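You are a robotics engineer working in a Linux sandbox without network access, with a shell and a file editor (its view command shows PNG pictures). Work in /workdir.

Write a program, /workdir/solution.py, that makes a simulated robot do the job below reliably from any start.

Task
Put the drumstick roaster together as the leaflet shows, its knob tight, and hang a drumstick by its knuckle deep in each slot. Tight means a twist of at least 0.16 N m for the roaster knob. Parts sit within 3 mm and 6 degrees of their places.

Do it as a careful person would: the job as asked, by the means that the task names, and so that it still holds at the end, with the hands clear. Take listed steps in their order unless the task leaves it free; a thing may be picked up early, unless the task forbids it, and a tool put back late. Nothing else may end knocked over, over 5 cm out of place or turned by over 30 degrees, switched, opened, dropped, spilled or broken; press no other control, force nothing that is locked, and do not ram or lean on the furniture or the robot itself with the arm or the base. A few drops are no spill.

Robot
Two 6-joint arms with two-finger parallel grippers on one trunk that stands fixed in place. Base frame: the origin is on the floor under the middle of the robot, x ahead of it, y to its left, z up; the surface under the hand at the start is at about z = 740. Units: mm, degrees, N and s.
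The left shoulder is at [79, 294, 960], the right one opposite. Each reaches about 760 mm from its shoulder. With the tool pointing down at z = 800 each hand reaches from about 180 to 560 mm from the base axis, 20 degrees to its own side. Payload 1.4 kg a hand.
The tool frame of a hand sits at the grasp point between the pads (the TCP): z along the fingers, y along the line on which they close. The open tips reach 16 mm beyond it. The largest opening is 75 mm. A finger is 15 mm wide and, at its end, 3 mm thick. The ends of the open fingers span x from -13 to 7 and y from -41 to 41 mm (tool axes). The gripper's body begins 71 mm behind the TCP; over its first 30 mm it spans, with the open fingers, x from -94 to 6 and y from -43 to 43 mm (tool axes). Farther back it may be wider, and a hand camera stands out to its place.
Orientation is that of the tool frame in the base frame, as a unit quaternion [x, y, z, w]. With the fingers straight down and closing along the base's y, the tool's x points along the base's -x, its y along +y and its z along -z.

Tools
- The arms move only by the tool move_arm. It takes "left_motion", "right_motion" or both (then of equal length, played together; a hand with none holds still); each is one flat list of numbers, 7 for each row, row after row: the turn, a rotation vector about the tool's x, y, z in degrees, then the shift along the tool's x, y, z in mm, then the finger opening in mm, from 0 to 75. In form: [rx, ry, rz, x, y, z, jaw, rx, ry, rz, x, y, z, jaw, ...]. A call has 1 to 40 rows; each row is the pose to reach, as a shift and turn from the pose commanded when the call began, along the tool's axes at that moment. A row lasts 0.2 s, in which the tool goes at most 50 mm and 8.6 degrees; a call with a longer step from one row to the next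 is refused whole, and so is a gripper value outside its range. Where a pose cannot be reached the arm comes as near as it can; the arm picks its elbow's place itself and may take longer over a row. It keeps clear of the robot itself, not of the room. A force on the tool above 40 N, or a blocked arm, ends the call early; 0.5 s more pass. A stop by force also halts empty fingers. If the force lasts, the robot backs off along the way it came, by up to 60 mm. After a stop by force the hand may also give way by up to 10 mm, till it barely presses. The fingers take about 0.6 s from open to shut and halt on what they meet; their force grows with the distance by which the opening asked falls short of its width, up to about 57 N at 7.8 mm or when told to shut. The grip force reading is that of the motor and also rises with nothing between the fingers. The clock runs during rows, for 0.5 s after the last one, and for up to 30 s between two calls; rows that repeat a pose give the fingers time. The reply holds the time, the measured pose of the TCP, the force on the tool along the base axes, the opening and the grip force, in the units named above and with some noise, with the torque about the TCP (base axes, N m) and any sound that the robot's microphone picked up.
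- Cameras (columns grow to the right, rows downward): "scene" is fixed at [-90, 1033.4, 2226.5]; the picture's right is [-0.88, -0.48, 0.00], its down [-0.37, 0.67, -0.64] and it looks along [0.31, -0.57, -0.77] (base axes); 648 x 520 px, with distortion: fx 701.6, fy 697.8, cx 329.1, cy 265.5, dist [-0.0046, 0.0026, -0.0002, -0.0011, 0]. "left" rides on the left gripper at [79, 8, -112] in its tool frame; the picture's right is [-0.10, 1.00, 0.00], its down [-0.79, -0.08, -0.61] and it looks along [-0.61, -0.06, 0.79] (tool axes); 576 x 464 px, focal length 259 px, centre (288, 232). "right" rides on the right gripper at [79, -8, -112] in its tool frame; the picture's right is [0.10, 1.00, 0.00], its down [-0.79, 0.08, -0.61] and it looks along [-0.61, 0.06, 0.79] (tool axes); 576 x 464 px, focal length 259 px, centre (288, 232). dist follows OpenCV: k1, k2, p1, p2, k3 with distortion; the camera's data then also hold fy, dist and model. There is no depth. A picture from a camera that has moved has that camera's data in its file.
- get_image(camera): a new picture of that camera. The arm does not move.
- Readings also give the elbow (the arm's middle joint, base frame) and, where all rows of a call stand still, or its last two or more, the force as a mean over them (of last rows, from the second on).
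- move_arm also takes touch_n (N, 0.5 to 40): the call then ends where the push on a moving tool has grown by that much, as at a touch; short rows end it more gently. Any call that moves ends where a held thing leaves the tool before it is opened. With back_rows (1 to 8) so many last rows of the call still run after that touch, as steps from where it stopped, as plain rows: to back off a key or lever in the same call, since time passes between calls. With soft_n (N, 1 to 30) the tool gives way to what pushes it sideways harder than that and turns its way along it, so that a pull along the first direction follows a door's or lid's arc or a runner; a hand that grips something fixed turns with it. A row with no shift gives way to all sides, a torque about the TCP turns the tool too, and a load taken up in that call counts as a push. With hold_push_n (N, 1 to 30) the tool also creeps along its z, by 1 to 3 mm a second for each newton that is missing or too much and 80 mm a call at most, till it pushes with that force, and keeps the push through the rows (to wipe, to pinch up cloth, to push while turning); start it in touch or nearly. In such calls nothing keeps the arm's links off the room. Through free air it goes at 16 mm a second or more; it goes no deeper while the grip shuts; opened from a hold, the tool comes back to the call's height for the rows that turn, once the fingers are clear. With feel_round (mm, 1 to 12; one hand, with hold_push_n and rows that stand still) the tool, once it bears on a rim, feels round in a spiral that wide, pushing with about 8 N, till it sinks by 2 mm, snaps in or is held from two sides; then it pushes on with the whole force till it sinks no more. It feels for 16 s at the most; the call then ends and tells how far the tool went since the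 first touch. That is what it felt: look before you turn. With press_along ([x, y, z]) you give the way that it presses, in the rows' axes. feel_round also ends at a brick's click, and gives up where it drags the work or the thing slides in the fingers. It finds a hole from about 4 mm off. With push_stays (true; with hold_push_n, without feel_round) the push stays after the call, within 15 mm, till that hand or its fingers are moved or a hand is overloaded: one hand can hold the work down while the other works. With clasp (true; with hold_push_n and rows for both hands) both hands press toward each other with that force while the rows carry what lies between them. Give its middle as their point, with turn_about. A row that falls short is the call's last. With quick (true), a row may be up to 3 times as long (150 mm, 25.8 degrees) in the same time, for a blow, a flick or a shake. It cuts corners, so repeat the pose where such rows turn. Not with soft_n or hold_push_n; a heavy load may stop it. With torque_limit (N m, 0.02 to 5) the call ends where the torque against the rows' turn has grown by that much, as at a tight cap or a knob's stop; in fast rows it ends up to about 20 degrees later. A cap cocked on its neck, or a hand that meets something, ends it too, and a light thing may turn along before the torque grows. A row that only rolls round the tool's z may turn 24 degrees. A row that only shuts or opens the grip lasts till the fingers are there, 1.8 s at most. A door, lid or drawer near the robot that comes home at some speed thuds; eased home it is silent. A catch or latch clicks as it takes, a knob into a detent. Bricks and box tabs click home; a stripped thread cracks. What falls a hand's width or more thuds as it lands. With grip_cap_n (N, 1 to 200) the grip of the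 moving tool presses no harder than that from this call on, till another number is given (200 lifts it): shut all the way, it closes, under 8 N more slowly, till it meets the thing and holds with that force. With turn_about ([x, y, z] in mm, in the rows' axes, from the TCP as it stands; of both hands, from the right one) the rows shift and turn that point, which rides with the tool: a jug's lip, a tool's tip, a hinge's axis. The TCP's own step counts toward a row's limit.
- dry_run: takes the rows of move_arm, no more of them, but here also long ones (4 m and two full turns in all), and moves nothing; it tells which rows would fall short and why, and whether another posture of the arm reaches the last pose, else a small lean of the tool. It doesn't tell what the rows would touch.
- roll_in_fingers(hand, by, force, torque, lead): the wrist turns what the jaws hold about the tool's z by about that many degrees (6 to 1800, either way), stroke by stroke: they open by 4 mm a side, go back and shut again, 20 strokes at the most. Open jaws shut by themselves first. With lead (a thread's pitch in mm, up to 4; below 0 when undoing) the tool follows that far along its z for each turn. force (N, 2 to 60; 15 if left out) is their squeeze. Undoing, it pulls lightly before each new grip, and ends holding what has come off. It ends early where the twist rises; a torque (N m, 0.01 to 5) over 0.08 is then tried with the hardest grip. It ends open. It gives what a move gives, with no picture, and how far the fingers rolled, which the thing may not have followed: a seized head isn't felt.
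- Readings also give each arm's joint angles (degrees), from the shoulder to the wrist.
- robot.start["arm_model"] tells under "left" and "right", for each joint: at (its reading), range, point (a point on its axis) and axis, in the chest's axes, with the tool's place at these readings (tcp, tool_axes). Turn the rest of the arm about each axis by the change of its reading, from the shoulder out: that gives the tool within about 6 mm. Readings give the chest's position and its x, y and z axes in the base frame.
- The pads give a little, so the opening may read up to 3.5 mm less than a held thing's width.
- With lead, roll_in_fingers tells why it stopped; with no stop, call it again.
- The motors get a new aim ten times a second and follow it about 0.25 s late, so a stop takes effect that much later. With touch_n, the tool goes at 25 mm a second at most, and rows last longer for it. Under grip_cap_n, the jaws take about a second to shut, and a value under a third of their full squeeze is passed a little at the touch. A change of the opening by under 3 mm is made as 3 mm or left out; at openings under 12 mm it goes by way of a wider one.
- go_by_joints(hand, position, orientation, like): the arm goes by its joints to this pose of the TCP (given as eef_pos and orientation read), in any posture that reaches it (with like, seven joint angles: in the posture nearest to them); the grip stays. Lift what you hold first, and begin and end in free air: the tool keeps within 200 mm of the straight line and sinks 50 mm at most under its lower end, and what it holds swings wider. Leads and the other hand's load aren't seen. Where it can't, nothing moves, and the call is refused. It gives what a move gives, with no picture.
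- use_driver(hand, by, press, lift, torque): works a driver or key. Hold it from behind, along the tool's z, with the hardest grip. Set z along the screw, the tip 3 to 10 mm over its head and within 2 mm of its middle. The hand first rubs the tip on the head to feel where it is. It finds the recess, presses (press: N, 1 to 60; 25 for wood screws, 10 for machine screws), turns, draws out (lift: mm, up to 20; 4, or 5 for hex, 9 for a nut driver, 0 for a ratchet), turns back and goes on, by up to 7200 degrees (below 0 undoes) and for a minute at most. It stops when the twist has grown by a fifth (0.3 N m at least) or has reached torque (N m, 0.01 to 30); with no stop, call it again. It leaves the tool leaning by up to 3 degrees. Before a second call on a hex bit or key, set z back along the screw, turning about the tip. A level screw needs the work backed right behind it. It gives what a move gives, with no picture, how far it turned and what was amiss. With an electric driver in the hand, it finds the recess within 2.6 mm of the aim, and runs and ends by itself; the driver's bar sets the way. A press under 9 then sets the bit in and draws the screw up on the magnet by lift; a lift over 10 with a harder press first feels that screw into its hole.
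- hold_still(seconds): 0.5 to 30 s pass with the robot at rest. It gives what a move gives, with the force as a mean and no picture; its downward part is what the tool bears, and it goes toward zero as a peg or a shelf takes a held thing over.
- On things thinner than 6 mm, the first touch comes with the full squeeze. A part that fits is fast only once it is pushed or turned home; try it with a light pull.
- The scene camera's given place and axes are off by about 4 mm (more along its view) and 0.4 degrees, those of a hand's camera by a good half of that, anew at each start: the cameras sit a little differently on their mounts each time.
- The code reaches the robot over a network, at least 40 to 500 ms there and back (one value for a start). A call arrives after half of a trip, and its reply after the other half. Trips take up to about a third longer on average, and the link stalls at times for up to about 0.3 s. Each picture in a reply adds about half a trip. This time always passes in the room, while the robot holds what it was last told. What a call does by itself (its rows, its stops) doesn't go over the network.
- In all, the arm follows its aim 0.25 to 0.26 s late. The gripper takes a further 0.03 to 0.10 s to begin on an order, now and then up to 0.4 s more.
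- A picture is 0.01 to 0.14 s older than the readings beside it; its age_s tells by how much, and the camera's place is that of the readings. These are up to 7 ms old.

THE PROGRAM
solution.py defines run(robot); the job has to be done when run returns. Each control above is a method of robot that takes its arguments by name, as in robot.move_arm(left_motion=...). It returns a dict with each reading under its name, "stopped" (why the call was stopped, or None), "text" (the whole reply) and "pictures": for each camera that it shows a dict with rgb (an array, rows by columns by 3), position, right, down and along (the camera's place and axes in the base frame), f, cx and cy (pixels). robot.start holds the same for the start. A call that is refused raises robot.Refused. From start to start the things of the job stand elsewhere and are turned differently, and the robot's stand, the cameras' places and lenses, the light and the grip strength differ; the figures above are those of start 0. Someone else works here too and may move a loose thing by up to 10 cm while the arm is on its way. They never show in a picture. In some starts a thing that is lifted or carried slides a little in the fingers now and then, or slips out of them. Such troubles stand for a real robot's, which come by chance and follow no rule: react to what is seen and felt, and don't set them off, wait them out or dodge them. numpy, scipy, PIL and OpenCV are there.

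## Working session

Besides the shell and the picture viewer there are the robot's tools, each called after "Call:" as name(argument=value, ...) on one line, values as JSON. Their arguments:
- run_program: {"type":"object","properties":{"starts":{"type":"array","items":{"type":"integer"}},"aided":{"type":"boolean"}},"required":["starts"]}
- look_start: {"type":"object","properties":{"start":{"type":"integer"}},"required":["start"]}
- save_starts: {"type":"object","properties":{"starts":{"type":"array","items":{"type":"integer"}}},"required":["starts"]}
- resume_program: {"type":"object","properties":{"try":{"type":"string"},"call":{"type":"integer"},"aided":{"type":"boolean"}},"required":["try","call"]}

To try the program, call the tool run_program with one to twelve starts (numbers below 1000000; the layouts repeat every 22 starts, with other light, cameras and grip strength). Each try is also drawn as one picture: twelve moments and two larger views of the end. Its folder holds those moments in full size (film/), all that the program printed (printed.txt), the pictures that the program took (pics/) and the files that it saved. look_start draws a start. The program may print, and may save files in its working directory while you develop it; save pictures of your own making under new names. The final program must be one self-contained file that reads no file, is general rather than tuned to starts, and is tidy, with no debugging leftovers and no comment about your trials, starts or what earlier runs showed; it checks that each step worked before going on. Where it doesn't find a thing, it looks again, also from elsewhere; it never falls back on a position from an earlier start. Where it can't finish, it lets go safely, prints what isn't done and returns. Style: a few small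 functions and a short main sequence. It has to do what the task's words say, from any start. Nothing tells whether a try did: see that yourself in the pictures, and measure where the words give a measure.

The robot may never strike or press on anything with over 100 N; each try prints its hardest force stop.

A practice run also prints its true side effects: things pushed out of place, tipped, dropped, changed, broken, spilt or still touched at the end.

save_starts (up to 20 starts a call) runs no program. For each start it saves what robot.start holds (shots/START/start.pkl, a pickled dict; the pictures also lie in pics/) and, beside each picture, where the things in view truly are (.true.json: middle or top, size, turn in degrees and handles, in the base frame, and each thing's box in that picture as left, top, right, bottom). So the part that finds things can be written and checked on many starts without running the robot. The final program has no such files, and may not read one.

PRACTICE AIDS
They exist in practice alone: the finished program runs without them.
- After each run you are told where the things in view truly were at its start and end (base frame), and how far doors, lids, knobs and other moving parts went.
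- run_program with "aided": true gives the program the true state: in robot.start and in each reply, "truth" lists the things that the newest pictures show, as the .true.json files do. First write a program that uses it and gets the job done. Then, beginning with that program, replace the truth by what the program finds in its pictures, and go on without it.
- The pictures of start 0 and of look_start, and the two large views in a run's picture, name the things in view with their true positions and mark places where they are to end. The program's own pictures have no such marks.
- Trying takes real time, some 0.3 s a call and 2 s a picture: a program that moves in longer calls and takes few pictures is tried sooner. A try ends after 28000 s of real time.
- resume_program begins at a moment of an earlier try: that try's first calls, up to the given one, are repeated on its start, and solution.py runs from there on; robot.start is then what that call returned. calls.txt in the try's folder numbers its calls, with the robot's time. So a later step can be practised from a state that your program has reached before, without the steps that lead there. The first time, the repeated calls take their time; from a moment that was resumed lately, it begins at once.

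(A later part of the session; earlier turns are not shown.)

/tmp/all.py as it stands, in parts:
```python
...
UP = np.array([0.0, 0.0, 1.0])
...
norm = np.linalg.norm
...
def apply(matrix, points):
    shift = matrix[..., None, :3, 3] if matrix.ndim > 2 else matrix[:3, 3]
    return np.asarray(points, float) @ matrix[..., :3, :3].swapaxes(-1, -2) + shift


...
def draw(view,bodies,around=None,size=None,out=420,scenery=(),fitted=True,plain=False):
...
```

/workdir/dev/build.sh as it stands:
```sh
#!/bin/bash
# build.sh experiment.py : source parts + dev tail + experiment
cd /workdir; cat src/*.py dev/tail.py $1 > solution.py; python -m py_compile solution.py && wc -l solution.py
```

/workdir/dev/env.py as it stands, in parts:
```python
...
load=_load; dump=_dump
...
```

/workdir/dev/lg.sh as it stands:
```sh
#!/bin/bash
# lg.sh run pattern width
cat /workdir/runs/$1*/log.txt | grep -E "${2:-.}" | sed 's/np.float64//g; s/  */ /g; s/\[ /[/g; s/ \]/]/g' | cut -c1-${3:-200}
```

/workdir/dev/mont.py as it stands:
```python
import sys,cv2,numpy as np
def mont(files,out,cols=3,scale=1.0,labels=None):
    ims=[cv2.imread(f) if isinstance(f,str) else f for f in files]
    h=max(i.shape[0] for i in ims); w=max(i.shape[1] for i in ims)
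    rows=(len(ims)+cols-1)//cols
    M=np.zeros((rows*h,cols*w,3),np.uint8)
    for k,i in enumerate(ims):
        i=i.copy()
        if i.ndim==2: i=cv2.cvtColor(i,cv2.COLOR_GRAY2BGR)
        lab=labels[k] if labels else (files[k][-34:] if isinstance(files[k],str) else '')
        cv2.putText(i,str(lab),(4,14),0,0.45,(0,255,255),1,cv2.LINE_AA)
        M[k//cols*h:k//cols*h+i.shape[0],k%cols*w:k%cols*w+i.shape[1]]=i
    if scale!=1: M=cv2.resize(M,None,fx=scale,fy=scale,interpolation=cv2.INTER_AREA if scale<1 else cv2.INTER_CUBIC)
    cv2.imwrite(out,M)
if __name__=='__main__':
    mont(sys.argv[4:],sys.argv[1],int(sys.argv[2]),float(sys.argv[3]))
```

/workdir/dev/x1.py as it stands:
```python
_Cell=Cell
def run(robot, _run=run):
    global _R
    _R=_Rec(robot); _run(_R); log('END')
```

```bash
cd /workdir/dev && cat > mv.py <<'E'
"""mv.py RUN name : when a thing moved (truth)"""
from env import *
for d in sorted(glob.glob(f'/workdir/runs/{sys.argv[1]}*')):
    f=open(d+'/rec.pkl','rb'); n=-1; prev={}; out=[]
    while True:
        try: name,k,r=pickle.load(f)
        except EOFError: break
        n+=1
        for t in r.get('truth') or []:
            if any(t['name'].endswith(q) for q in sys.argv[2:]):
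                c=np.array(t['centre']); p=prev.get(t['name'])
                if p is None or norm(c-p)>2.5: out.append(f"{n}:{t['name'][-5:]}{c.astype(int).tolist()}"); prev[t['name']]=c
    print(d[-10:],' '.join(out)[:900])
E
python mv.py 033 rest holder 'sheet pan'; python mv.py 033_start29 wheel lid; ./lg.sh 033_start29 'CHECKPOINT|PLAN' 150 | head -20
```

```text
33_start24 0:t pan[496, 278, 746] 3:older[570, -470, 759] 27: rest[550, -330, 746]
33_start27 0:t pan[465, 192, 746] 3: rest[550, -380, 746] 4:older[570, -520, 759]
33_start28 0:t pan[507, 322, 746] 3:older[570, -420, 759] 28: rest[551, -288, 746]
33_start29 0:t pan[442, 259, 746] 3:older[520, -470, 759] 24: rest[500, -330, 746]
33_start45 0:t pan[427, 148, 746] 4:older[520, -520, 759] 25: rest[500, -380, 746]
033_start9 0:older[512, -587, 759] 7:t pan[459, 157, 746] 27: rest[500, -430, 746]
33_start29 0:p lid[323, -556, 750] 0:wheel[469, -315, 761] 113:p lid[362, -475, 750] 170:p lid[361, -475, 790] 172:p lid[430, -106, 961] 177:p lid[471, -82, 957] 179:p lid[470, -80, 954] 182:p lid[470, -79, 932] 185:p lid[471, -77, 928] 186:p lid[469, -80, 905] 187:p lid[470, -79, 856] 188:p lid[471, -79, 853] 189:p lid[471, -79, 816] 239:wheel[467, -315, 797] 241:wheel[383, -128, 956] 246:wheel[473, -79, 955] 250:wheel[472, -79, 926] 251:wheel[471, -77, 931] 252:wheel[474, -78, 930] 254:wheel[472, -80, 907] 304:p lid[420, -118, 816] 304:wheel[419, -119, 906]
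[38 79s 75c] CHECKPOINT start of work call 38
[38 79s 76c] PLAN roaster post right 1.19 tool z [0.25 0.07 -0.97] at [264.24 -386.91 830.88] None
[71 176s 78c] CHECKPOINT done roaster post call 71
[71 176s 80c] PLAN smoke cup right 3.59 tool z [-0.37 -0.1 -0.93] at [281.33 -302.8 757.01] None
[105 251s 83c] CHECKPOINT done smoke cup call 105
[105 251s 83c] PLAN smoke cup lid right 3.07 tool z [0.27 -0.27 -0.92] at [296.67 -570.79 749.99] None
[120 289s 84c] CHECKPOINT trouble call 120
[158 370s 100c] CHECKPOINT start of work call 158
[158 370s 100c] PLAN smoke cup lid right 3.07 tool z [0.33 -0.19 -0.92] at [338.72 -489.92 750.05] None
[192 455s 102c] CHECKPOINT done smoke cup lid call 192
[192 455s 104c] PLAN spacer tube right 1.64 tool z [0.1 -0.37 -0.92] at [269.65 -478.64 774.37] None
[227 530s 106c] CHECKPOINT done spacer tube call 227
[227 530s 106c] PLAN slotted wheel right 1.99 tool z [0.38 0.02 -0.93] at [448.91 -332.62 763.4] None
[260 596s 109c] CHECKPOINT done slotted wheel call 260
[260 596s 109c] PLAN roaster knob right 2.75 tool z [0.33 -0.19 -0.92] at [404.23 -578.26 753.18] None
[292 660s 111c] CHECKPOINT done roaster knob call 292
[311 702s 113c] CHECKPOINT drawn call 311
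[394 1020s 116c] CHECKPOINT tight call 394
[394 1020s 117c] PLAN drumstick left 2.93 tool z [0.01 0. -1.] at [408.27 176.63 760.77] None
[425 1096s 120c] CHECKPOINT trouble call 425
```

```bash
cd /workdir && dev/build.sh dev/x1.py && rm -rf runs/031_*
```

```text
2187 solution.py
```

Call:
run_program(starts=[52,54,55,56,58,59], aided=true)

```text
start 52: the program ran to its end; ended at 1946 s after 866 calls; force stops 0; side effects: none; picture: runs/035_start52/film.png
truly, at the start (base frame, mm): roaster pan middle [521.0, -86.0, 758.0], turned -85.0 degrees; roaster post middle [424.0, -499.0, 830.0], turned -112.0 degrees; smoke cup middle [386.0, -275.0, 756.0], turned -91.0 degrees; smoke cup lid middle [356.0, -388.0, 750.0], turned 119.0 degrees; spacer tube middle [572.0, -594.0, 775.0], turned 71.0 degrees; slotted wheel middle [550.0, -330.0, 761.0], turned -90.0 degrees; chicken drumstick middle [418.0, 304.0, 762.0], turned 159.0 degrees; chicken drumstick middle [485.0, 305.0, 762.0], turned -18.0 degrees; chicken drumstick middle [552.0, 307.0, 762.0], turned 155.0 degrees; chicken drumstick middle [619.0, 308.0, 762.0], turned -18.0 degrees; chicken drumstick middle [421.0, 162.0, 762.0], turned 160.0 degrees; chicken drumstick middle [488.0, 163.0, 762.0], turned -24.0 degrees; chicken drumstick middle [555.0, 165.0, 762.0], turned 163.0 degrees; chicken drumstick middle [622.0, 166.0, 762.0], turned -22.0 degrees; roaster knob middle [489.0, -466.0, 753.0], turned 2.0 degrees; post holder middle [570.0, -470.0, 759.0], turned -90.0 degrees
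truly, at the end (base frame, mm): roaster pan middle [431.0, -149.0, 758.0], turned -79.0 degrees; smoke cup middle [431.0, -148.0, 796.0], turned 129.0 degrees; smoke cup lid middle [430.0, -149.0, 816.0], turned -174.0 degrees; spacer tube middle [432.0, -148.0, 862.0], turned 124.0 degrees; slotted wheel middle [432.0, -148.0, 906.0], turned -79.0 degrees; chicken drumstick middle [377.0, -109.0, 855.0], turned 11.0 degrees; chicken drumstick middle [470.0, -93.0, 855.0], turned -98.0 degrees; chicken drumstick middle [487.0, -185.0, 855.0], turned -151.0 degrees; chicken drumstick middle [444.0, -213.0, 855.0], turned -107.0 degrees; chicken drumstick middle [395.0, -205.0, 855.0], turned -119.0 degrees; chicken drumstick middle [499.0, -136.0, 855.0], turned -135.0 degrees; chicken drumstick middle [419.0, -81.0, 855.0], turned -97.0 degrees; chicken drumstick middle [366.0, -162.0, 855.0], turned -98.0 degrees; roaster knob middle [432.0, -148.0, 929.0], turned 41.0 degrees; post holder middle [570.0, -470.0, 759.0], turned -90.0 degrees; wheel rest middle [550.0, -330.0, 746.0], turned -90.0 degrees
Starting over: a drumstick won't go into its slot
The roaster is put together, and a drumstick hangs in each slot.

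start 54: the program did not end by itself; ended at 1421 s after 574 calls; force stops 0; side effects: dr leg7 is still touched; picture: runs/035_start54/film.png
truly, at the start (base frame, mm): roaster pan middle [571.0, -39.0, 758.0], turned -166.0 degrees; roaster post middle [346.0, -281.0, 830.0], turned 72.0 degrees; smoke cup middle [346.0, -112.0, 756.0], turned -58.0 degrees; smoke cup lid middle [621.0, -557.0, 750.0], turned 177.0 degrees; spacer tube middle [412.0, -269.0, 775.0], turned -163.0 degrees; slotted wheel middle [563.0, -275.0, 761.0], turned -91.0 degrees; chicken drumstick middle [390.0, 361.0, 762.0], turned 178.0 degrees; chicken drumstick middle [453.0, 383.0, 762.0], turned 1.0 degrees; chicken drumstick middle [516.0, 406.0, 762.0], turned 174.0 degrees; chicken drumstick middle [579.0, 428.0, 762.0], turned 0.0 degrees; chicken drumstick middle [438.0, 227.0, 762.0], turned 179.0 degrees; chicken drumstick middle [501.0, 249.0, 762.0], turned -6.0 degrees; chicken drumstick middle [564.0, 272.0, 762.0], turned -178.0 degrees; chicken drumstick middle [627.0, 294.0, 762.0], turned -4.0 degrees; roaster knob middle [427.0, -460.0, 753.0], turned 32.0 degrees; sheet pan middle [508.0, 327.0, 746.0], turned -70.0 degrees
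truly, at the end (base frame, mm): roaster pan middle [422.0, -176.0, 758.0], turned -169.0 degrees; smoke cup middle [424.0, -177.0, 797.0], turned 11.0 degrees; smoke cup lid middle [424.0, -176.0, 817.0], turned -141.0 degrees; spacer tube middle [427.0, -176.0, 863.0], turned -123.0 degrees; slotted wheel middle [430.0, -176.0, 907.0], turned -80.0 degrees; chicken drumstick middle [390.0, 360.0, 762.0], turned 178.0 degrees; chicken drumstick middle [464.0, -122.0, 853.0], turned -97.0 degrees; chicken drumstick middle [516.0, 406.0, 762.0], turned 174.0 degrees; chicken drumstick middle [579.0, 428.0, 762.0], turned 0.0 degrees; chicken drumstick middle [481.0, -214.0, 853.0], turned -150.0 degrees; chicken drumstick middle [491.0, -164.0, 851.0], turned -125.0 degrees; chicken drumstick middle [410.0, -69.0, 867.0], turned -100.0 degrees; chicken drumstick middle [627.0, 295.0, 762.0], turned -4.0 degrees; roaster knob middle [431.0, -175.0, 929.0], turned 62.0 degrees; wheel rest middle [563.0, -275.0, 746.0], turned -91.0 degrees; sheet pan middle [508.0, 327.0, 746.0], turned -70.0 degrees
Starting over: a drumstick won't go into its slot

start 55: the program ran to its end; ended at 2003 s after 826 calls; force stops 0; side effects: none; picture: runs/035_start55/film.png
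truly, at the start (base frame, mm): roaster pan middle [476.0, 12.0, 758.0], turned 10.0 degrees; roaster post middle [440.0, -421.0, 830.0], turned -172.0 degrees; smoke cup middle [406.0, -186.0, 756.0], turned -147.0 degrees; smoke cup lid middle [335.0, -307.0, 750.0], turned 14.0 degrees; spacer tube middle [406.0, -346.0, 775.0], turned 119.0 degrees; slotted wheel middle [550.0, -230.0, 761.0], turned -90.0 degrees; chicken drumstick middle [426.0, 459.0, 762.0], turned 143.0 degrees; chicken drumstick middle [491.0, 441.0, 762.0], turned -34.0 degrees; chicken drumstick middle [555.0, 423.0, 762.0], turned 139.0 degrees; chicken drumstick middle [620.0, 406.0, 762.0], turned -35.0 degrees; chicken drumstick middle [389.0, 322.0, 762.0], turned 144.0 degrees; chicken drumstick middle [453.0, 304.0, 762.0], turned -40.0 degrees; chicken drumstick middle [518.0, 286.0, 762.0], turned 147.0 degrees; chicken drumstick middle [583.0, 269.0, 762.0], turned -39.0 degrees; roaster knob middle [377.0, -459.0, 753.0], turned 29.0 degrees; sheet pan middle [504.0, 364.0, 746.0], turned -105.0 degrees
truly, at the end (base frame, mm): roaster pan middle [404.0, -137.0, 758.0], turned 10.0 degrees; smoke cup middle [404.0, -136.0, 796.0], turned -96.0 degrees; smoke cup lid middle [404.0, -135.0, 816.0], turned 7.0 degrees; spacer tube middle [405.0, -136.0, 862.0], turned 172.0 degrees; slotted wheel middle [404.0, -136.0, 906.0], turned -80.0 degrees; chicken drumstick middle [458.0, -175.0, 855.0], turned -158.0 degrees; chicken drumstick middle [443.0, -82.0, 855.0], turned -74.0 degrees; chicken drumstick middle [415.0, -203.0, 855.0], turned -135.0 degrees; chicken drumstick middle [338.0, -146.0, 855.0], turned -87.0 degrees; chicken drumstick middle [351.0, -96.0,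 855.0], turned -94.0 degrees; chicken drumstick middle [470.0, -124.0, 855.0], turned -84.0 degrees; chicken drumstick middle [394.0, -70.0, 855.0], turned -112.0 degrees; chicken drumstick middle [367.0, -191.0, 855.0], turned -56.0 degrees; roaster knob middle [404.0, -137.0, 929.0], turned 81.0 degrees; sheet pan middle [504.0, 364.0, 746.0], turned -105.0 degrees; post holder middle [570.0, -370.0, 759.0], turned -90.0 degrees
The roaster is put together, and a drumstick hangs in each slot.

start 56: the program ran to its end; ended at 1600 s after 744 calls; force stops 0; side effects: none; picture: runs/035_start56/film.png
truly, at the start (base frame, mm): roaster pan middle [524.0, -72.0, 758.0], turned -91.0 degrees; roaster post middle [670.0, -174.0, 830.0], turned -150.0 degrees; smoke cup middle [344.0, -174.0, 756.0], turned 51.0 degrees; smoke cup lid middle [312.0, -314.0, 750.0], turned -101.0 degrees; spacer tube middle [351.0, -475.0, 775.0], turned -117.0 degrees; slotted wheel middle [465.0, -323.0, 761.0], turned -92.0 degrees; chicken drumstick middle [388.0, 314.0, 762.0], turned 163.0 degrees; chicken drumstick middle [455.0, 319.0, 762.0], turned -14.0 degrees; chicken drumstick middle [522.0, 324.0, 762.0], turned 159.0 degrees; chicken drumstick middle [589.0, 329.0, 762.0], turned -15.0 degrees; chicken drumstick middle [399.0, 172.0, 762.0], turned 163.0 degrees; chicken drumstick middle [466.0, 177.0, 762.0], turned -21.0 degrees; chicken drumstick middle [533.0, 182.0, 762.0], turned 166.0 degrees; chicken drumstick middle [600.0, 187.0, 762.0], turned -19.0 degrees; roaster knob middle [523.0, -588.0, 753.0], turned 116.0 degrees; post holder middle [570.0, -470.0, 759.0], turned -90.0 degrees
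truly, at the end (base frame, mm): roaster pan middle [413.0, -138.0, 758.0], turned -94.0 degrees; smoke cup middle [412.0, -138.0, 796.0], turned 105.0 degrees; smoke cup lid middle [412.0, -139.0, 816.0], turned -14.0 degrees; spacer tube middle [412.0, -140.0, 862.0], turned -48.0 degrees; slotted wheel middle [413.0, -139.0, 906.0], turned -93.0 degrees; chicken drumstick middle [347.0, -137.0, 855.0], turned -101.0 degrees; chicken drumstick middle [479.0, -142.0, 855.0], turned -160.0 degrees; chicken drumstick middle [457.0, -188.0, 855.0], turned -113.0 degrees; chicken drumstick middle [368.0, -90.0, 855.0], turned -101.0 degrees; chicken drumstick middle [364.0, -185.0, 855.0], turned -62.0 degrees; chicken drumstick middle [463.0, -95.0, 855.0], turned -172.0 degrees; chicken drumstick middle [416.0, -72.0, 855.0], turned -94.0 degrees; chicken drumstick middle [409.0, -205.0, 855.0], turned 171.0 degrees; roaster knob middle [413.0, -139.0, 929.0], turned 141.0 degrees; wheel rest middle [465.0, -323.0, 746.0], turned -92.0 degrees; post holder middle [570.0, -470.0, 759.0], turned -90.0 degrees
The roaster is put together, and a drumstick hangs in each slot.

start 58: the program ran to its end; ended at 2114 s after 838 calls; force stops 0; side effects: none; picture: runs/035_start58/film.png
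truly, at the start (base frame, mm): roaster pan middle [558.0, -54.0, 758.0], turned -9.0 degrees; roaster post middle [308.0, -421.0, 830.0], turned -4.0 degrees; smoke cup middle [492.0, -519.0, 756.0], turned 122.0 degrees; smoke cup lid middle [326.0, -210.0, 750.0], turned 18.0 degrees; spacer tube middle [315.0, -96.0, 775.0], turned 86.0 degrees; slotted wheel middle [550.0, -280.0, 761.0], turned -90.0 degrees; chicken drumstick middle [439.0, 361.0, 762.0], turned 153.0 degrees; chicken drumstick middle [506.0, 355.0, 762.0], turned -24.0 degrees; chicken drumstick middle [573.0, 349.0, 762.0], turned 149.0 degrees; chicken drumstick middle [640.0, 343.0, 762.0], turned -25.0 degrees; chicken drumstick middle [426.0, 220.0, 762.0], turned 154.0 degrees; chicken drumstick middle [493.0, 214.0, 762.0], turned -31.0 degrees; chicken drumstick middle [560.0, 208.0, 762.0], turned 157.0 degrees; chicken drumstick middle [627.0, 202.0, 762.0], turned -29.0 degrees; roaster knob middle [357.0, -487.0, 753.0], turned -105.0 degrees; post holder middle [570.0, -420.0, 759.0], turned -90.0 degrees
truly, at the end (base frame, mm): roaster pan middle [421.0, -136.0, 758.0], turned -10.0 degrees; smoke cup middle [421.0, -136.0, 796.0], turned -175.0 degrees; smoke cup lid middle [422.0, -135.0, 816.0], turned -38.0 degrees; spacer tube middle [421.0, -138.0, 862.0], turned 42.0 degrees; slotted wheel middle [421.0, -136.0, 906.0], turned -97.0 degrees; chicken drumstick middle [460.0, -189.0, 855.0], turned -83.0 degrees; chicken drumstick middle [380.0, -83.0, 855.0], turned -74.0 degrees; chicken drumstick middle [473.0, -94.0, 855.0], turned -118.0 degrees; chicken drumstick middle [412.0, -202.0, 855.0], turned -25.0 degrees; chicken drumstick middle [368.0, -177.0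, 855.0], turned -26.0 degrees; chicken drumstick middle [487.0, -144.0, 855.0], turned -167.0 degrees; chicken drumstick middle [430.0, -70.0, 855.0], turned -38.0 degrees; chicken drumstick middle [355.0, -126.0, 855.0], turned -95.0 degrees; roaster knob middle [421.0, -136.0, 929.0], turned -102.0 degrees; post holder middle [570.0, -420.0, 759.0], turned -90.0 degrees; sheet pan middle [533.0, 281.0, 746.0], turned -95.0 degrees
Starting over: the smoke cup isn't where it should be
Starting over: the smoke cup isn't where it should be
The roaster is put together, and a drumstick hangs in each slot.

start 59: the program ran to its end; ended at 1624 s after 724 calls; force stops 0; side effects: none; picture: runs/035_start59/film.png
truly, at the start (base frame, mm): roaster pan middle [515.0, -85.0, 758.0], turned 86.0 degrees; roaster post middle [329.0, -446.0, 830.0], turned 179.0 degrees; smoke cup middle [333.0, -98.0, 756.0], turned -36.0 degrees; smoke cup lid middle [342.0, -244.0, 750.0], turned -158.0 degrees; spacer tube middle [349.0, -559.0, 775.0], turned 149.0 degrees; slotted wheel middle [550.0, -330.0, 761.0], turned -90.0 degrees; chicken drumstick middle [439.0, 345.0, 762.0], turned 149.0 degrees; chicken drumstick middle [505.0, 334.0, 762.0], turned -28.0 degrees; chicken drumstick middle [571.0, 324.0, 762.0], turned 145.0 degrees; chicken drumstick middle [638.0, 313.0, 762.0], turned -29.0 degrees; chicken drumstick middle [417.0, 205.0, 762.0], turned 150.0 degrees; chicken drumstick middle [483.0, 194.0, 762.0], turned -34.0 degrees; chicken drumstick middle [549.0, 183.0, 762.0], turned 153.0 degrees; chicken drumstick middle [615.0, 173.0, 762.0], turned -32.0 degrees; roaster knob middle [520.0, -603.0, 753.0], turned -45.0 degrees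; sheet pan middle [527.0, 259.0, 746.0], turned -99.0 degrees
truly, at the end (base frame, mm): roaster pan middle [430.0, -145.0, 758.0], turned 86.0 degrees; smoke cup middle [430.0, -146.0, 796.0], turned 33.0 degrees; smoke cup lid middle [430.0, -147.0, 816.0], turned -166.0 degrees; spacer tube middle [429.0, -145.0, 862.0], turned -116.0 degrees; slotted wheel middle [430.0, -145.0, 906.0], turned -97.0 degrees; chicken drumstick middle [388.0, -93.0, 855.0], turned -137.0 degrees; chicken drumstick middle [438.0, -79.0, 855.0], turned -56.0 degrees; chicken drumstick middle [482.0, -104.0, 855.0], turned -173.0 degrees; chicken drumstick middle [422.0, -211.0, 855.0], turned -44.0 degrees; chicken drumstick middle [364.0, -137.0, 855.0], turned -77.0 degrees; chicken drumstick middle [496.0, -152.0, 855.0], turned -150.0 degrees; chicken drumstick middle [472.0, -197.0, 855.0], turned -88.0 degrees; chicken drumstick middle [377.0, -188.0, 855.0], turned -105.0 degrees; roaster knob middle [430.0, -145.0, 929.0], turned -8.0 degrees; post holder middle [570.0, -470.0, 759.0], turned -90.0 degrees; wheel rest middle [550.0, -330.0, 746.0], turned -90.0 degrees
The roaster is put together, and a drumstick hangs in each slot.
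```

```bash
cd /workdir/dev; ./lg.sh 035_start54 . 190 | tail -60; tail -3 ../runs/035_start54/calls.txt; cat ../runs/035_start54/printed.txt; dmesg 2>/dev/null | tail -5; free -m
```

```text
[518 1292s 136c] gripped 41.6 14.4 [0.12 0.94 1.41 0.05 0.29 -0.04]
[519 1295s 136c] HANG slot 2 lean 37.5
[520 1296s 137c] meeting 40 1.68 28.31 [495.68 44.15 940.22] [-13. 36. 37. -56. -52. 8.] [34. 46. -34. 45. 7. 23.] tilt 19.03
[523 1304s 137c] locate drumstick 0.69 [-0.49 2. 1.99 1.1 0.89 -0.02]
[523 1304s 137c] true: stick [497.0, 52.0, 885.0] err [-8.48 9.7 0.22] tilt 21/20.7 yaw -94/108
[527 1312s 137c] locate drumstick 0.57 [-0.44 -0.17 0.41 0.3 0.5 0.07]
[527 1312s 137c] true: stick [496.0, 51.0, 884.0] err [-7.4 10.24 1.41] tilt 21/21.3 yaw -94/108
[531 1320s 137c] gripped 21.9 20.2 [-0.65 0.13 -2.41 -0.04 0.24 -0.22]
[539 1340s 138c] locate slotted wheel 0.72 [-0.88 0.44 -1. 0.01 0.12 -0.18]
[539 1340s 138c] true: wheel [424.0, -176.0, 907.0] err [-3.1 9.81 -0.01] tilt 2/2.8 yaw -81/10
[539 1340s 138c] twin 0.75 [0.85 0.73 0.08 0.03 0.01 0.09]
[539 1340s 138c] locate drumstick 0.58 [-1.25 -1.24 0.55 -0.56 -0.07 0.03]
[539 1340s 138c] true: stick [403.0, -59.0, 874.0] err [-5.9 8.29 1.67] tilt 2/3.1 yaw -101/100
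[542 1349s 138c] mouth [0.02 0.26 1.42 0.18 -0.09 -0.04] hold [-2.84 0.12 4.96]
[543 1356s 138c] slid [0.9 -1.29 8.12]
[545 1356s 138c] locate slotted wheel 0.77 [2.03 -5.33 0.28 1.26 0.65 0.34]
[545 1356s 138c] true: wheel [426.0, -180.0, 907.0] err [-2.97 8.28 0.26] tilt 3/3.5 yaw -81/10
[545 1356s 139c] twin 0.75 [0.66 1.55 0.06 0.08 0.03 0.03]
[545 1356s 139c] locate drumstick 0.56 [-0.43 -0.6 -0.17 -0.24 0.09 0.01]
[545 1356s 139c] true: stick [414.0, -106.0, 866.0] err [-5.41 6.33 1.56] tilt 2/2.5 yaw -101/101
[548 1359s 139c] locate slotted wheel 0.71 [-0.7 5.01 -0.45 -1.37 -0.12 0.19]
[548 1359s 139c] true: wheel [426.0, -176.0, 907.0] err [-3.69 9.51 -0.19] tilt 3/3.3 yaw -81/10
[548 1359s 139c] twin 0.72 [0.82 0.83 0.47 0.03 -0.01 -0.01]
[548 1359s 139c] locate drumstick 0.61 [1.56 0.69 -0.05 0.2 -0.53 -0.02]
[548 1359s 139c] true: stick [410.0, -72.0, 869.0] err [-5.85 7.67 1.42] tilt 3/2.8 yaw -101/100
[551 1369s 139c] mouth [0.88 1.32 1.02 0.02 -0.03 -0.12] hold [-2.99 0.22 5.28]
[552 1376s 139c] slid [1. -1.84 8.46]
[554 1376s 140c] locate slotted wheel 0.78 [2.06 -5.01 0.71 1.48 0.59 -0.15]
[554 1376s 140c] true: wheel [427.0, -180.0, 907.0] err [-2.53 8.26 0.51] tilt 4/4.0 yaw -81/10
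[554 1376s 140c] twin 0.77 [0.89 1.82 -0.12 0.04 -0.05 0.07]
[554 1376s 140c] locate drumstick 0.55 [1.22 -0.23 -0.36 -0.06 -0.45 0.]
[554 1376s 140c] true: stick [414.0, -106.0, 867.0] err [-3.63 6.47 0.53] tilt 3/2.7 yaw -100/101
[557 1379s 140c] locate slotted wheel 0.7 [-0.58 5.21 -0.7 -1.51 -0.09 0.32]
[557 1379s 140c] true: wheel [427.0, -176.0, 907.0] err [-3.12 9.71 -0.18] tilt 3/3.8 yaw -81/11
[557 1379s 140c] twin 0.75 [1.14 1.31 0.61 -0.05 -0.06 0.01]
[557 1379s 141c] locate drumstick 0.61 [0.43 0.28 -0.44 0.05 -0.49 -0.01]
[557 1379s 141c] true: stick [409.0, -74.0, 869.0] err [-4.65 8.57 0.12] tilt 4/3.5 yaw -101/100
[559 1386s 141c] mouth [0.35 -0.07 0.37 0.06 -0.04 0.01] hold [-2.46 0.29 5.78]
[560 1393s 141c] slid [2.97 -1.94 5.91]
[562 1393s 141c] locate slotted wheel 0.79 [1.98 -3.26 0.74 0.45 0.6 -0.09]
[562 1393s 141c] true: wheel [429.0, -178.0, 907.0] err [-3.05 8.37 0.55] tilt 4/4.4 yaw -81/11
[562 1393s 141c] twin 0.79 [1.06 2.1 -0.25 0.04 0.03 0.02]
[562 1393s 141c] locate drumstick 0.57 [-2.34 -0.9 0.6 -0.18 0.86 0.02]
[562 1393s 141c] true: stick [414.0, -104.0, 865.0] err [-5.07 5.96 1.05] tilt 4/4.5 yaw -100/101
[565 1396s 142c] locate slotted wheel 0.71 [0.11 3.42 -0.55 -0.72 0.16 0.25]
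[565 1396s 142c] true: wheel [429.0, -176.0, 907.0] err [-2.91 9.91 -0.] tilt 4/4.6 yaw -81/11
[565 1396s 142c] twin 0.74 [1.33 1.22 0.41 0.04 -0.06 0.02]
[565 1396s 142c] locate drumstick 0.62 [-0.55 -0.53 0.35 -0.53 0.51 0.04]
[565 1396s 142c] true: stick [411.0, -72.0, 866.0] err [-5.96 7.03 1.02] tilt 4/4.9 yaw -101/101
[568 1407s 142c] mouth [-2. -1.21 -1.91 0. -0.12 0.1] hold [-2.66 0.3 5.02]
[569 1413s 142c] slid [3.65 0.45 6.7]
[571 1413s 142c] locate slotted wheel 0.79 [1.29 -2.42 0.32 0.33 0.34 0.11]
[571 1413s 142c] true: wheel [430.0, -177.0, 907.0] err [-2.57 8.44 0.31] tilt 4/4.9 yaw -80/11
[571 1413s 142c] twin 0.71 [1.25 1.9 -0.07 0. -0.02 0.01]
[571 1413s 143c] locate drumstick 0.59 [-0.64 -0.38 0.05 -0.12 0.34 0.01]
[571 1413s 143c] true: stick [414.0, -103.0, 865.0] err [-4.83 5.42 1.57] tilt 4/4.9 yaw -100/101
[572 1417s 143c] TROUBLE a drumstick won't go into its slot [('hang_one', 1996), ('slide_in', 1946)]
[572 1417s 143c] CHECKPOINT trouble call 572
[573 1419s 143c] let go left 59.7 59.6 None
[574 1420s 143c] let go right 21.3 0 drumstick
572 1416.7 s move_arm
573 1418.6 s hold_still
574 1420.5 s hold_still
Starting over: a drumstick won't go into its slot
               total        used        free      shared  buff/cache   available
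Mem:            3984         290        3778          13          80        3694
Swap:              0           0           0
```

```bash
cd /workdir/dev && ls ../runs/035_start54/snap | tail -32 | grep jpg | tr '\n' ' '; ./lg.sh 035_start52 'TROUBLE|HUNG|HANG|slid|mouth|askew|NOW' 150; ./lg.sh 035_start54 'TROUBLE|HUNG|HANG|slid|mouth|askew|NOW' 150 | head -20; cat sn.py
```

```text
0481_locate.jpg 0491_locate.jpg 0498_locate.jpg 0504_locate.jpg 0507_locate.jpg 0509_locate.jpg 0523_locate.jpg 0527_locate.jpg 0539_locate.jpg 0545_locate.jpg 0548_locate.jpg 0554_locate.jpg 0557_locate.jpg 0562_locate.jpg 0565_locate.jpg 0571_locate.jpg [382 860s 130c] HANG slot 0 lean 22.5
[405 914s 133c] mouth [0.26 -0.04 1.09 0.14 -0. -0.14] hold [0.4 -0.1 6.1]
[406 920s 133c] slid [-0.59 -0.91 6.48]
[408 920s 133c] askew 2.02
[414 927s 134c] HUNG 0 67.12 [-0.58 1.38 -1.31 0.83 0.68 -0.]
[426 952s 136c] HANG slot 1 lean 22.5
[449 1004s 138c] mouth [0.31 -0.83 -0.37 -0.06 0.28 0.03] hold [0.85 0.15 6.12]
[450 1010s 138c] slid [-1.78 -0.55 4.67]
[452 1010s 145c] askew 2.07
[458 1023s 145c] HUNG 1 66.47 [-0.73 0.89 -1.83 0.69 0.65 -0.02]
[470 1047s 146c] HANG slot 7 lean 22.5
[492 1093s 149c] mouth [-0.56 0.74 -0.5 0.06 -0.06 0.08] hold [0.35 0.04 6.41]
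[493 1100s 149c] slid [-2.21 -0.03 4.89]
[495 1100s 155c] askew 2.14
[501 1112s 156c] HUNG 7 66.34 [-0.17 0.06 -2.02 0.12 -0.11 -0.]
[513 1137s 157c] HANG slot 2 lean 30.0
[536 1186s 159c] mouth [-0.56 -0.67 -0.79 0.01 -0.09 -0.25] hold [1.31 0.48 7.48]
[537 1192s 159c] slid [-2.71 0.12 6.04]
[539 1192s 163c] askew 2.35
[545 1203s 164c] HUNG 2 66.71 [-1.36 1.07 -1.58 0.48 0.76 -0.02]
[559 1233s 165c] HANG slot 6 lean 30.0
[581 1284s 171c] mouth [0.26 0.62 -0.01 -0.01 -0.27 -0.05] hold [-13.26 0.12 25.21]
[582 1290s 171c] slid [9.62 0.81 5.49]
[591 1313s 183c] mouth [0.41 -0.22 1.25 0.09 -0.23 0.03] hold [-13.85 0.41 26.73]
[592 1319s 183c] slid [10.88 0.14 6.55]
[598 1335s 197c] mouth [0.17 -0.43 1.35 0.08 0. -0.12] hold [-13.28 -0.06 26.74]
[599 1342s 197c] slid [17.12 -0.44 6.26]
[605 1358s 208c] mouth [-0.26 0.27 -0.02 0.2 -0.12 0.08] hold [-12.21 -0.15 26.32]
[606 1365s 208c] slid [17.09 -0.76 5.17]
[609 1372s 214c] TROUBLE a drumstick won't go into its slot [('hang_one', 1996), ('slide_in', 1946)]
[653 1461s 237c] NOW pan 0.75 tick 0.74 tick 0.77 tick 0.70 tick 0.65 tick 0.63 tick 0.67 tick 0.68 tray 0.63 flet 0.71 lder 0.78 rest 0.00 tick 0.75 
[666 1502s 238c] HANG slot 3 lean 45.0
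[688 1564s 247c] mouth [-0.7 0.38 -0.17 0.02 -0.13 0.1] hold [1.55 0.49 5.98]
[689 1570s 247c] slid [-2.81 -0.26 4.37]
[691 1570s 253c] askew -0.15
[697 1582s 255c] HUNG 3 66.2 [0.04 0.04 -2.16 -0.68 0.7 0.]
[710 1609s 256c] HANG slot 6 lean 30.0
[732 1663s 259c] mouth [-0.89 -0.35 0.56 0.02 0.11 -0.13] hold [-1.86 0.09 6.68]
[733 1669s 259c] slid [-2.78 0.11 6.2]
[735 1669s 266c] askew 0.08
[741 1682s 266c] HUNG 6 65.88 [-2.22 0.74 -1.1 0.17 0.53 -0.]
[753 1707s 267c] HANG slot 5 lean 30.0
[777 1762s 271c] mouth [0.25 0.12 0.26 -0. -0.15 0.18] hold [-1.12 0.44 4.95]
[778 1768s 271c] slid [-3.2 1.21 5.83]
[780 1768s 277c] askew 0.32
[786 1781s 278c] HUNG 5 67.22 [-1.33 -1.29 -1.42 -0.19 0.78 0.]
[798 1806s 278c] HANG slot 4 lean 22.5
[821 1864s 284c] mouth [0.23 -0.52 0.91 0.06 -0.06 0.01] hold [-0.45 0.77 4.79]
[822 1871s 284c] slid [-2.33 0.87 4.67]
[824 1871s 285c] askew -0.53
[830 1878s 285c] HUNG 4 66.97 [-0.71 -1.24 -1.26 -0.06 0.23 0.]
[866 1946s 292c] NOW pan 0.75 tick 0.65 tick 0.66 tick 0.58 tick 0.66 tick 0.65 tick 0.56 tick 0.64 tray 0.59 flet 0.70 lder 0.79 rest 0.00 tick 0.63 
[381 977s 117c] HANG slot 0 lean 22.5
[405 1038s 119c] mouth [-1.39 0.53 -0.21 -0.17 0.33 0.17] hold [-1.17 0.16 9.3]
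[406 1045s 119c] slid [-1.13 -1.68 5.15]
[408 1045s 125c] askew -6.59
[415 1060s 125c] HUNG 0 65.9 [-1.43 0.51 -2.34 -0.52 0.35 0.]
[428 1091s 127c] HANG slot 1 lean 22.5
[450 1144s 129c] mouth [-0.82 0.08 1.12 0. -0.06 0.05] hold [-0.69 -0.46 8.22]
[451 1150s 129c] slid [-2.31 1.8 8.07]
[453 1150s 130c] askew -5.04
[460 1161s 130c] HUNG 1 66.11 [-2.92 0.12 -2.05 -0.15 0.92 -0.01]
[473 1192s 132c] HANG slot 7 lean 22.5
[495 1243s 134c] mouth [0.39 -0.59 -1.35 -0.09 0.13 -0.05] hold [1.36 0.14 5.97]
[496 1249s 134c] slid [-1.71 1.88 3.34]
[498 1249s 135c] askew -3.8
[504 1258s 135c] HUNG 7 66.31 [-0.2 -0.02 -2.25 -0.72 0.42 0.03]
[519 1295s 136c] HANG slot 2 lean 37.5
[542 1349s 138c] mouth [0.02 0.26 1.42 0.18 -0.09 -0.04] hold [-2.84 0.12 4.96]
[543 1356s 138c] slid [0.9 -1.29 8.12]
[551 1369s 139c] mouth [0.88 1.32 1.02 0.02 -0.03 -0.12] hold [-2.99 0.22 5.28]
[552 1376s 139c] slid [1. -1.84 8.46]
import sys,glob,cv2,numpy as np
fs=[f for p in sys.argv[2:] for f in sorted(glob.glob(f'/workdir/runs/{sys.argv[1]}*/snap/{p}.jpg'))]
T=[]
for f in fs:
    im=cv2.imread(f)
    for k in range(0,im.shape[1],360):
        t=im[:,k:k+360].copy(); cv2.putText(t,f.split('/')[3][4:]+' '+f.split('/')[-1][:-4],(3,14),0,.5,(0,0,255),1); T.append(t)
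n=4 if len(T)>3 else len(T)
T+=[T[0]*0]*(-len(T)%n)
cv2.imwrite('/workdir/viz/m1.png',np.vstack([np.hstack(T[i:i+n]) for i in range(0,len(T),n)]))
```

```bash
cd /workdir/dev && cat > t51.py <<'E'
from env import *
T=[]
for run,n in (('035_start54','0545'),('035_start54','0571'),('035_start52','0577'),):
    fs=sorted(glob.glob(f'/workdir/runs/{run}/snap/{n}_locate.pkl'))
    if not fs: print(run,n,sorted(glob.glob(f'/workdir/runs/{run}/snap/05[5-9]*pkl'))); continue
    views,bodies,sc=load(fs[0])
    for v in views:
        T.append(draw(v,bodies,apply(bodies[0].pose,90*UP),75,480,sc,plain=True))
T+=[T[0]*0]*(-len(T)%2)
cv2.imwrite('/workdir/viz/m1.png',np.vstack([np.hstack(T[i:i+2]) for i in range(0,len(T),2)]))
E
python t51.py; ./lg.sh 035_start52 . 170 | sed -n '/^\[559 /,/^\[592 /p'
```

```text
035_start52 0577 ['/workdir/runs/035_start52/snap/0550_locate.pkl', '/workdir/runs/035_start52/snap/0563_locate.pkl', '/workdir/runs/035_start52/snap/0568_locate.pkl', '/workdir/runs/035_start52/snap/0578_locate.pkl', '/workdir/runs/035_start52/snap/0584_locate.pkl', '/workdir/runs/035_start52/snap/0587_locate.pkl', '/workdir/runs/035_start52/snap/0594_locate.pkl', '/workdir/runs/035_start52/snap/0597_locate.pkl']
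[559 1233s 165c] HANG slot 6 lean 30.0
[560 1234s 165c] meeting 40 2.67 23.46 [457.75 62.98 980.93] [-2. 43. 4. 36. -65. -88.] [38. 22. 7. 5. 6. 29.] tilt 34.32
[563 1241s 166c] locate drumstick 0.66 [-0.92 -0.21 1.53 0.67 1.25 0.96]
[563 1241s 166c] true: stick [477.0, 106.0, 935.0] err [-4.68 -11.06 2.24] tilt 35/35.1 yaw -101/99
[568 1249s 166c] locate drumstick 0.69 [-1. -0.76 0.27 -0.16 0.76 0.5]
[568 1249s 166c] true: stick [476.0, 105.0, 935.0] err [-3.72 -10.74 2.71] tilt 35/34.8 yaw -101/99
[571 1255s 166c] gripped 21.8 22.4 [1.06 0.16 1.82 0.07 -0.07 -0.21]
[578 1273s 167c] locate slotted wheel 0.7 [0.41 -2.32 -0.71 0.15 0.12 0.18]
[578 1273s 167c] true: wheel [431.0, -149.0, 906.0] err [-15.54 -13.52 3.31] tilt 1/1.8 yaw -76/12
[578 1273s 167c] twin 0.63 [-0.07 3.42 0.69 -0.06 -0.17 -0.1]
[578 1273s 171c] locate drumstick 0.52 [-2.49 -1.64 -5.49 -3.8 11.16 0.04]
[578 1273s 171c] true: stick [450.0, -265.0, 877.0] err [-6.84 -8.3 -5.71] tilt 2/13.5 yaw -105/92
[581 1284s 171c] mouth [0.26 0.62 -0.01 -0.01 -0.27 -0.05] hold [-13.26 0.12 25.21]
[582 1290s 171c] slid [9.62 0.81 5.49]
[584 1290s 171c] locate slotted wheel 0.65 [1.56 11.99 0.94 -2.64 1.03 -2.05]
[584 1290s 171c] true: wheel [434.0, -140.0, 907.0] err [-16.81 -10.13 3.24] tilt 4/4.1 yaw -79/10
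[584 1290s 172c] twin 0.74 [1.67 0.65 0.38 -0.29 -0.14 -0.33]
[584 1290s 177c] locate drumstick 0.47 [1.97 0.21 -2.77 -0.34 0.05 -0.]
[584 1290s 177c] true: stick [436.0, -234.0, 871.0] err [-3.74 -4.26 -5.65] tilt 11/3.3 yaw -106/90
[587 1298s 177c] locate slotted wheel 0.65 [4.22 -9.23 -0.75 2.38 1.35 -0.37]
[587 1298s 177c] true: wheel [438.0, -146.0, 907.0] err [-16.37 -13.74 2.48] tilt 4/4.2 yaw -79/10
[587 1298s 178c] twin 0.68 [0.71 3.18 0.84 -0.15 -0.18 -0.06]
[587 1298s 183c] locate drumstick 0.5 [-1.67 -0.56 2.09 -0.18 0.49 -0.02]
[587 1298s 183c] true: stick [436.0, -250.0, 879.0] err [-4.33 -8.2 -4.14] tilt 10/4.4 yaw -107/90
[591 1313s 183c] mouth [0.41 -0.22 1.25 0.09 -0.23 0.03] hold [-13.85 0.41 26.73]
[592 1319s 183c] slid [10.88 0.14 6.55]
```

View /workdir/viz/m1.png

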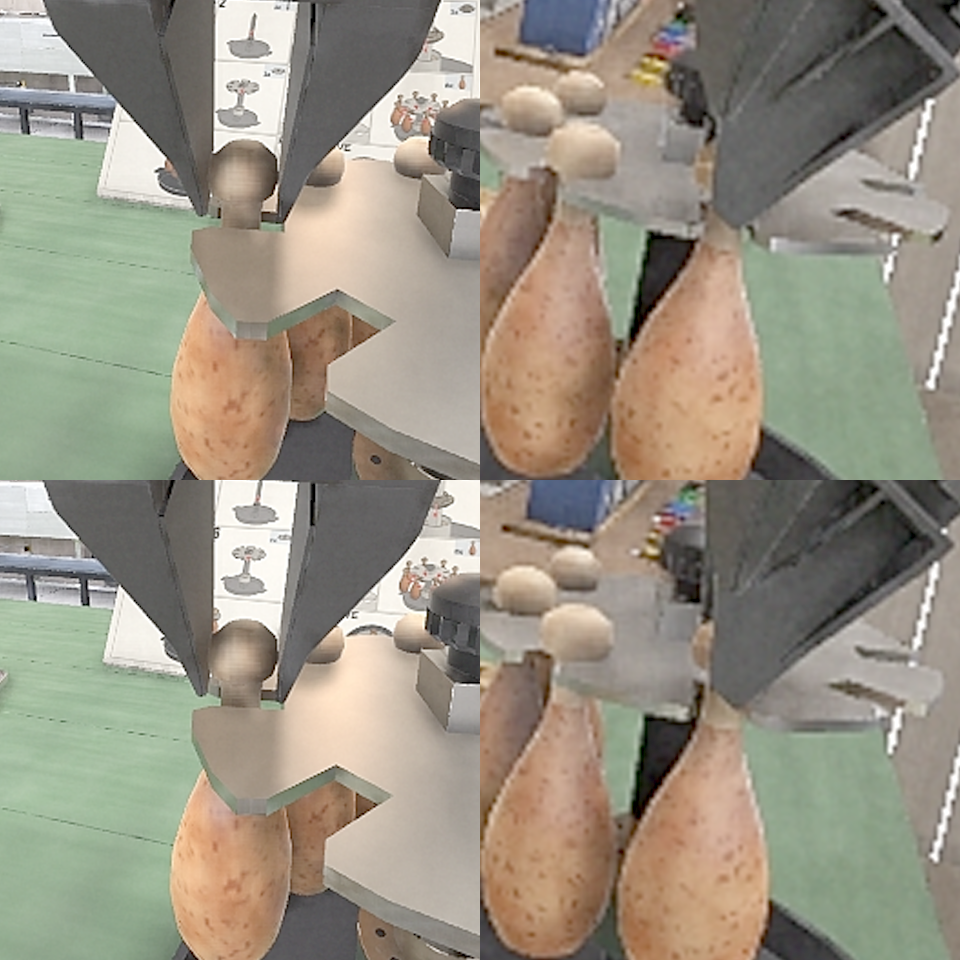

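```bash
cd /workdir/dev && python sn.py 035_start52 0578_locate 0587_locate 0735_locate 0492_locate 0489_locate; cat env.py | head -40; grep -h 'locate drumstick' ../runs/035*/log.txt | awk '{print $6}' | sort -n | awk '{a[NR]=$1} END{print NR,a[1],a[int(NR*.05)],a[int(NR*.2)],a[int(NR*.5)],a[int(NR*.9)]}'
```

```text
import sys,pickle,glob,json,time,os
exec(compile(''.join(open(f).read() for f in sorted(glob.glob('/workdir/src/*.py'))+['/workdir/dev/tail.py']),'/tmp/all.py','exec'))
open('/tmp/all.py','w').write(''.join(open(f).read() for f in sorted(glob.glob('/workdir/src/*.py'))+['/workdir/dev/tail.py']))
sys.path.insert(0,'/workdir/dev')
from mont import mont
_LOG=sys.stdout
Chain.frame=np.eye(4)
load=_load; dump=_dump
def truth(s):
    T={}
    for k in (s%22,s%22+22):
      for f in glob.glob(f'/workdir/shots/{k}/pics/*.true.json'):
        for t in json.load(open(f))['things']: T[(t['name'],tuple(t['centre']))]=t
    return list(T.values())
def root(*a): return np.diag(np.array(a,float))
class Mock:
    class Refused(Exception): pass
    def __init__(s,n):
        s.start=pickle.load(open(f'/workdir/shots/{n}/start.pkl','rb')); s.T={k:read_pose(s.start,k) for k in('left','right')}; s.w={'left':75,'right':75}; s.t=0; s.n=0; s.pics=0
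        s.ch={k:Chain(s.start,k) for k in s.T}
    def reply(s):
        r={'stopped':None,'text':'','time':s.t}
        for k,T in s.T.items(): r.update({k+'_eef_pos':T[:3,3],k+'_orientation':Rotation.from_matrix(T[:3,:3]).as_quat(),k+'_grip_width':s.w[k],k+'_wrist_force':[0,0,0],k+'_torque':[0,0,0],k+'_gripper_force':0})
        return r
    def move_arm(s,**k):
        s.n+=1
        for side in s.T:
            if side+'_motion' in k:
                R=np.array(k[side+'_motion']).reshape(-1,7); P=pose(R[:,3:6],turn(R[:,:3])); Q=np.concatenate([np.eye(4)[None],P]); D=inverse(Q[:-1])@Q[1:]
                assert len(R)<=40 and norm(D[:,:3,3],axis=1).max()<=50 and norm(turn_vector(D),axis=1).max()<=8.6,(norm(D[:,:3,3],axis=1).max(),norm(turn_vector(D),axis=1).max())
                s.T[side]=s.T[side]@P[-1]; s.w[side]=R[-1,6]; s.t+=len(R)*.2+.8
        return s.reply()
    def get_image(s,camera):
        s.pics+=1; C=s.T[camera]@s.ch[camera].mount
        return {'text':'','pictures':{camera:{**s.start['pictures'][camera],'position':C[:3,3],'right':C[:3,0],'down':C[:3,1],'along':C[:3,2]}}}
def near(views,p,n=3): 
    vs=[v for v in views if v.inside(v.project(p),20) and in_sight(p[None],v.eye,[v.hand])[0]]
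    return sorted(vs,key=lambda v:norm(v.eye-p))[:n]
def defaults(f):
    import inspect; return {k:v.default for k,v in inspect.signature(f).parameters.items()}
330 0.38 0.47 0.54 0.6 0.69
```

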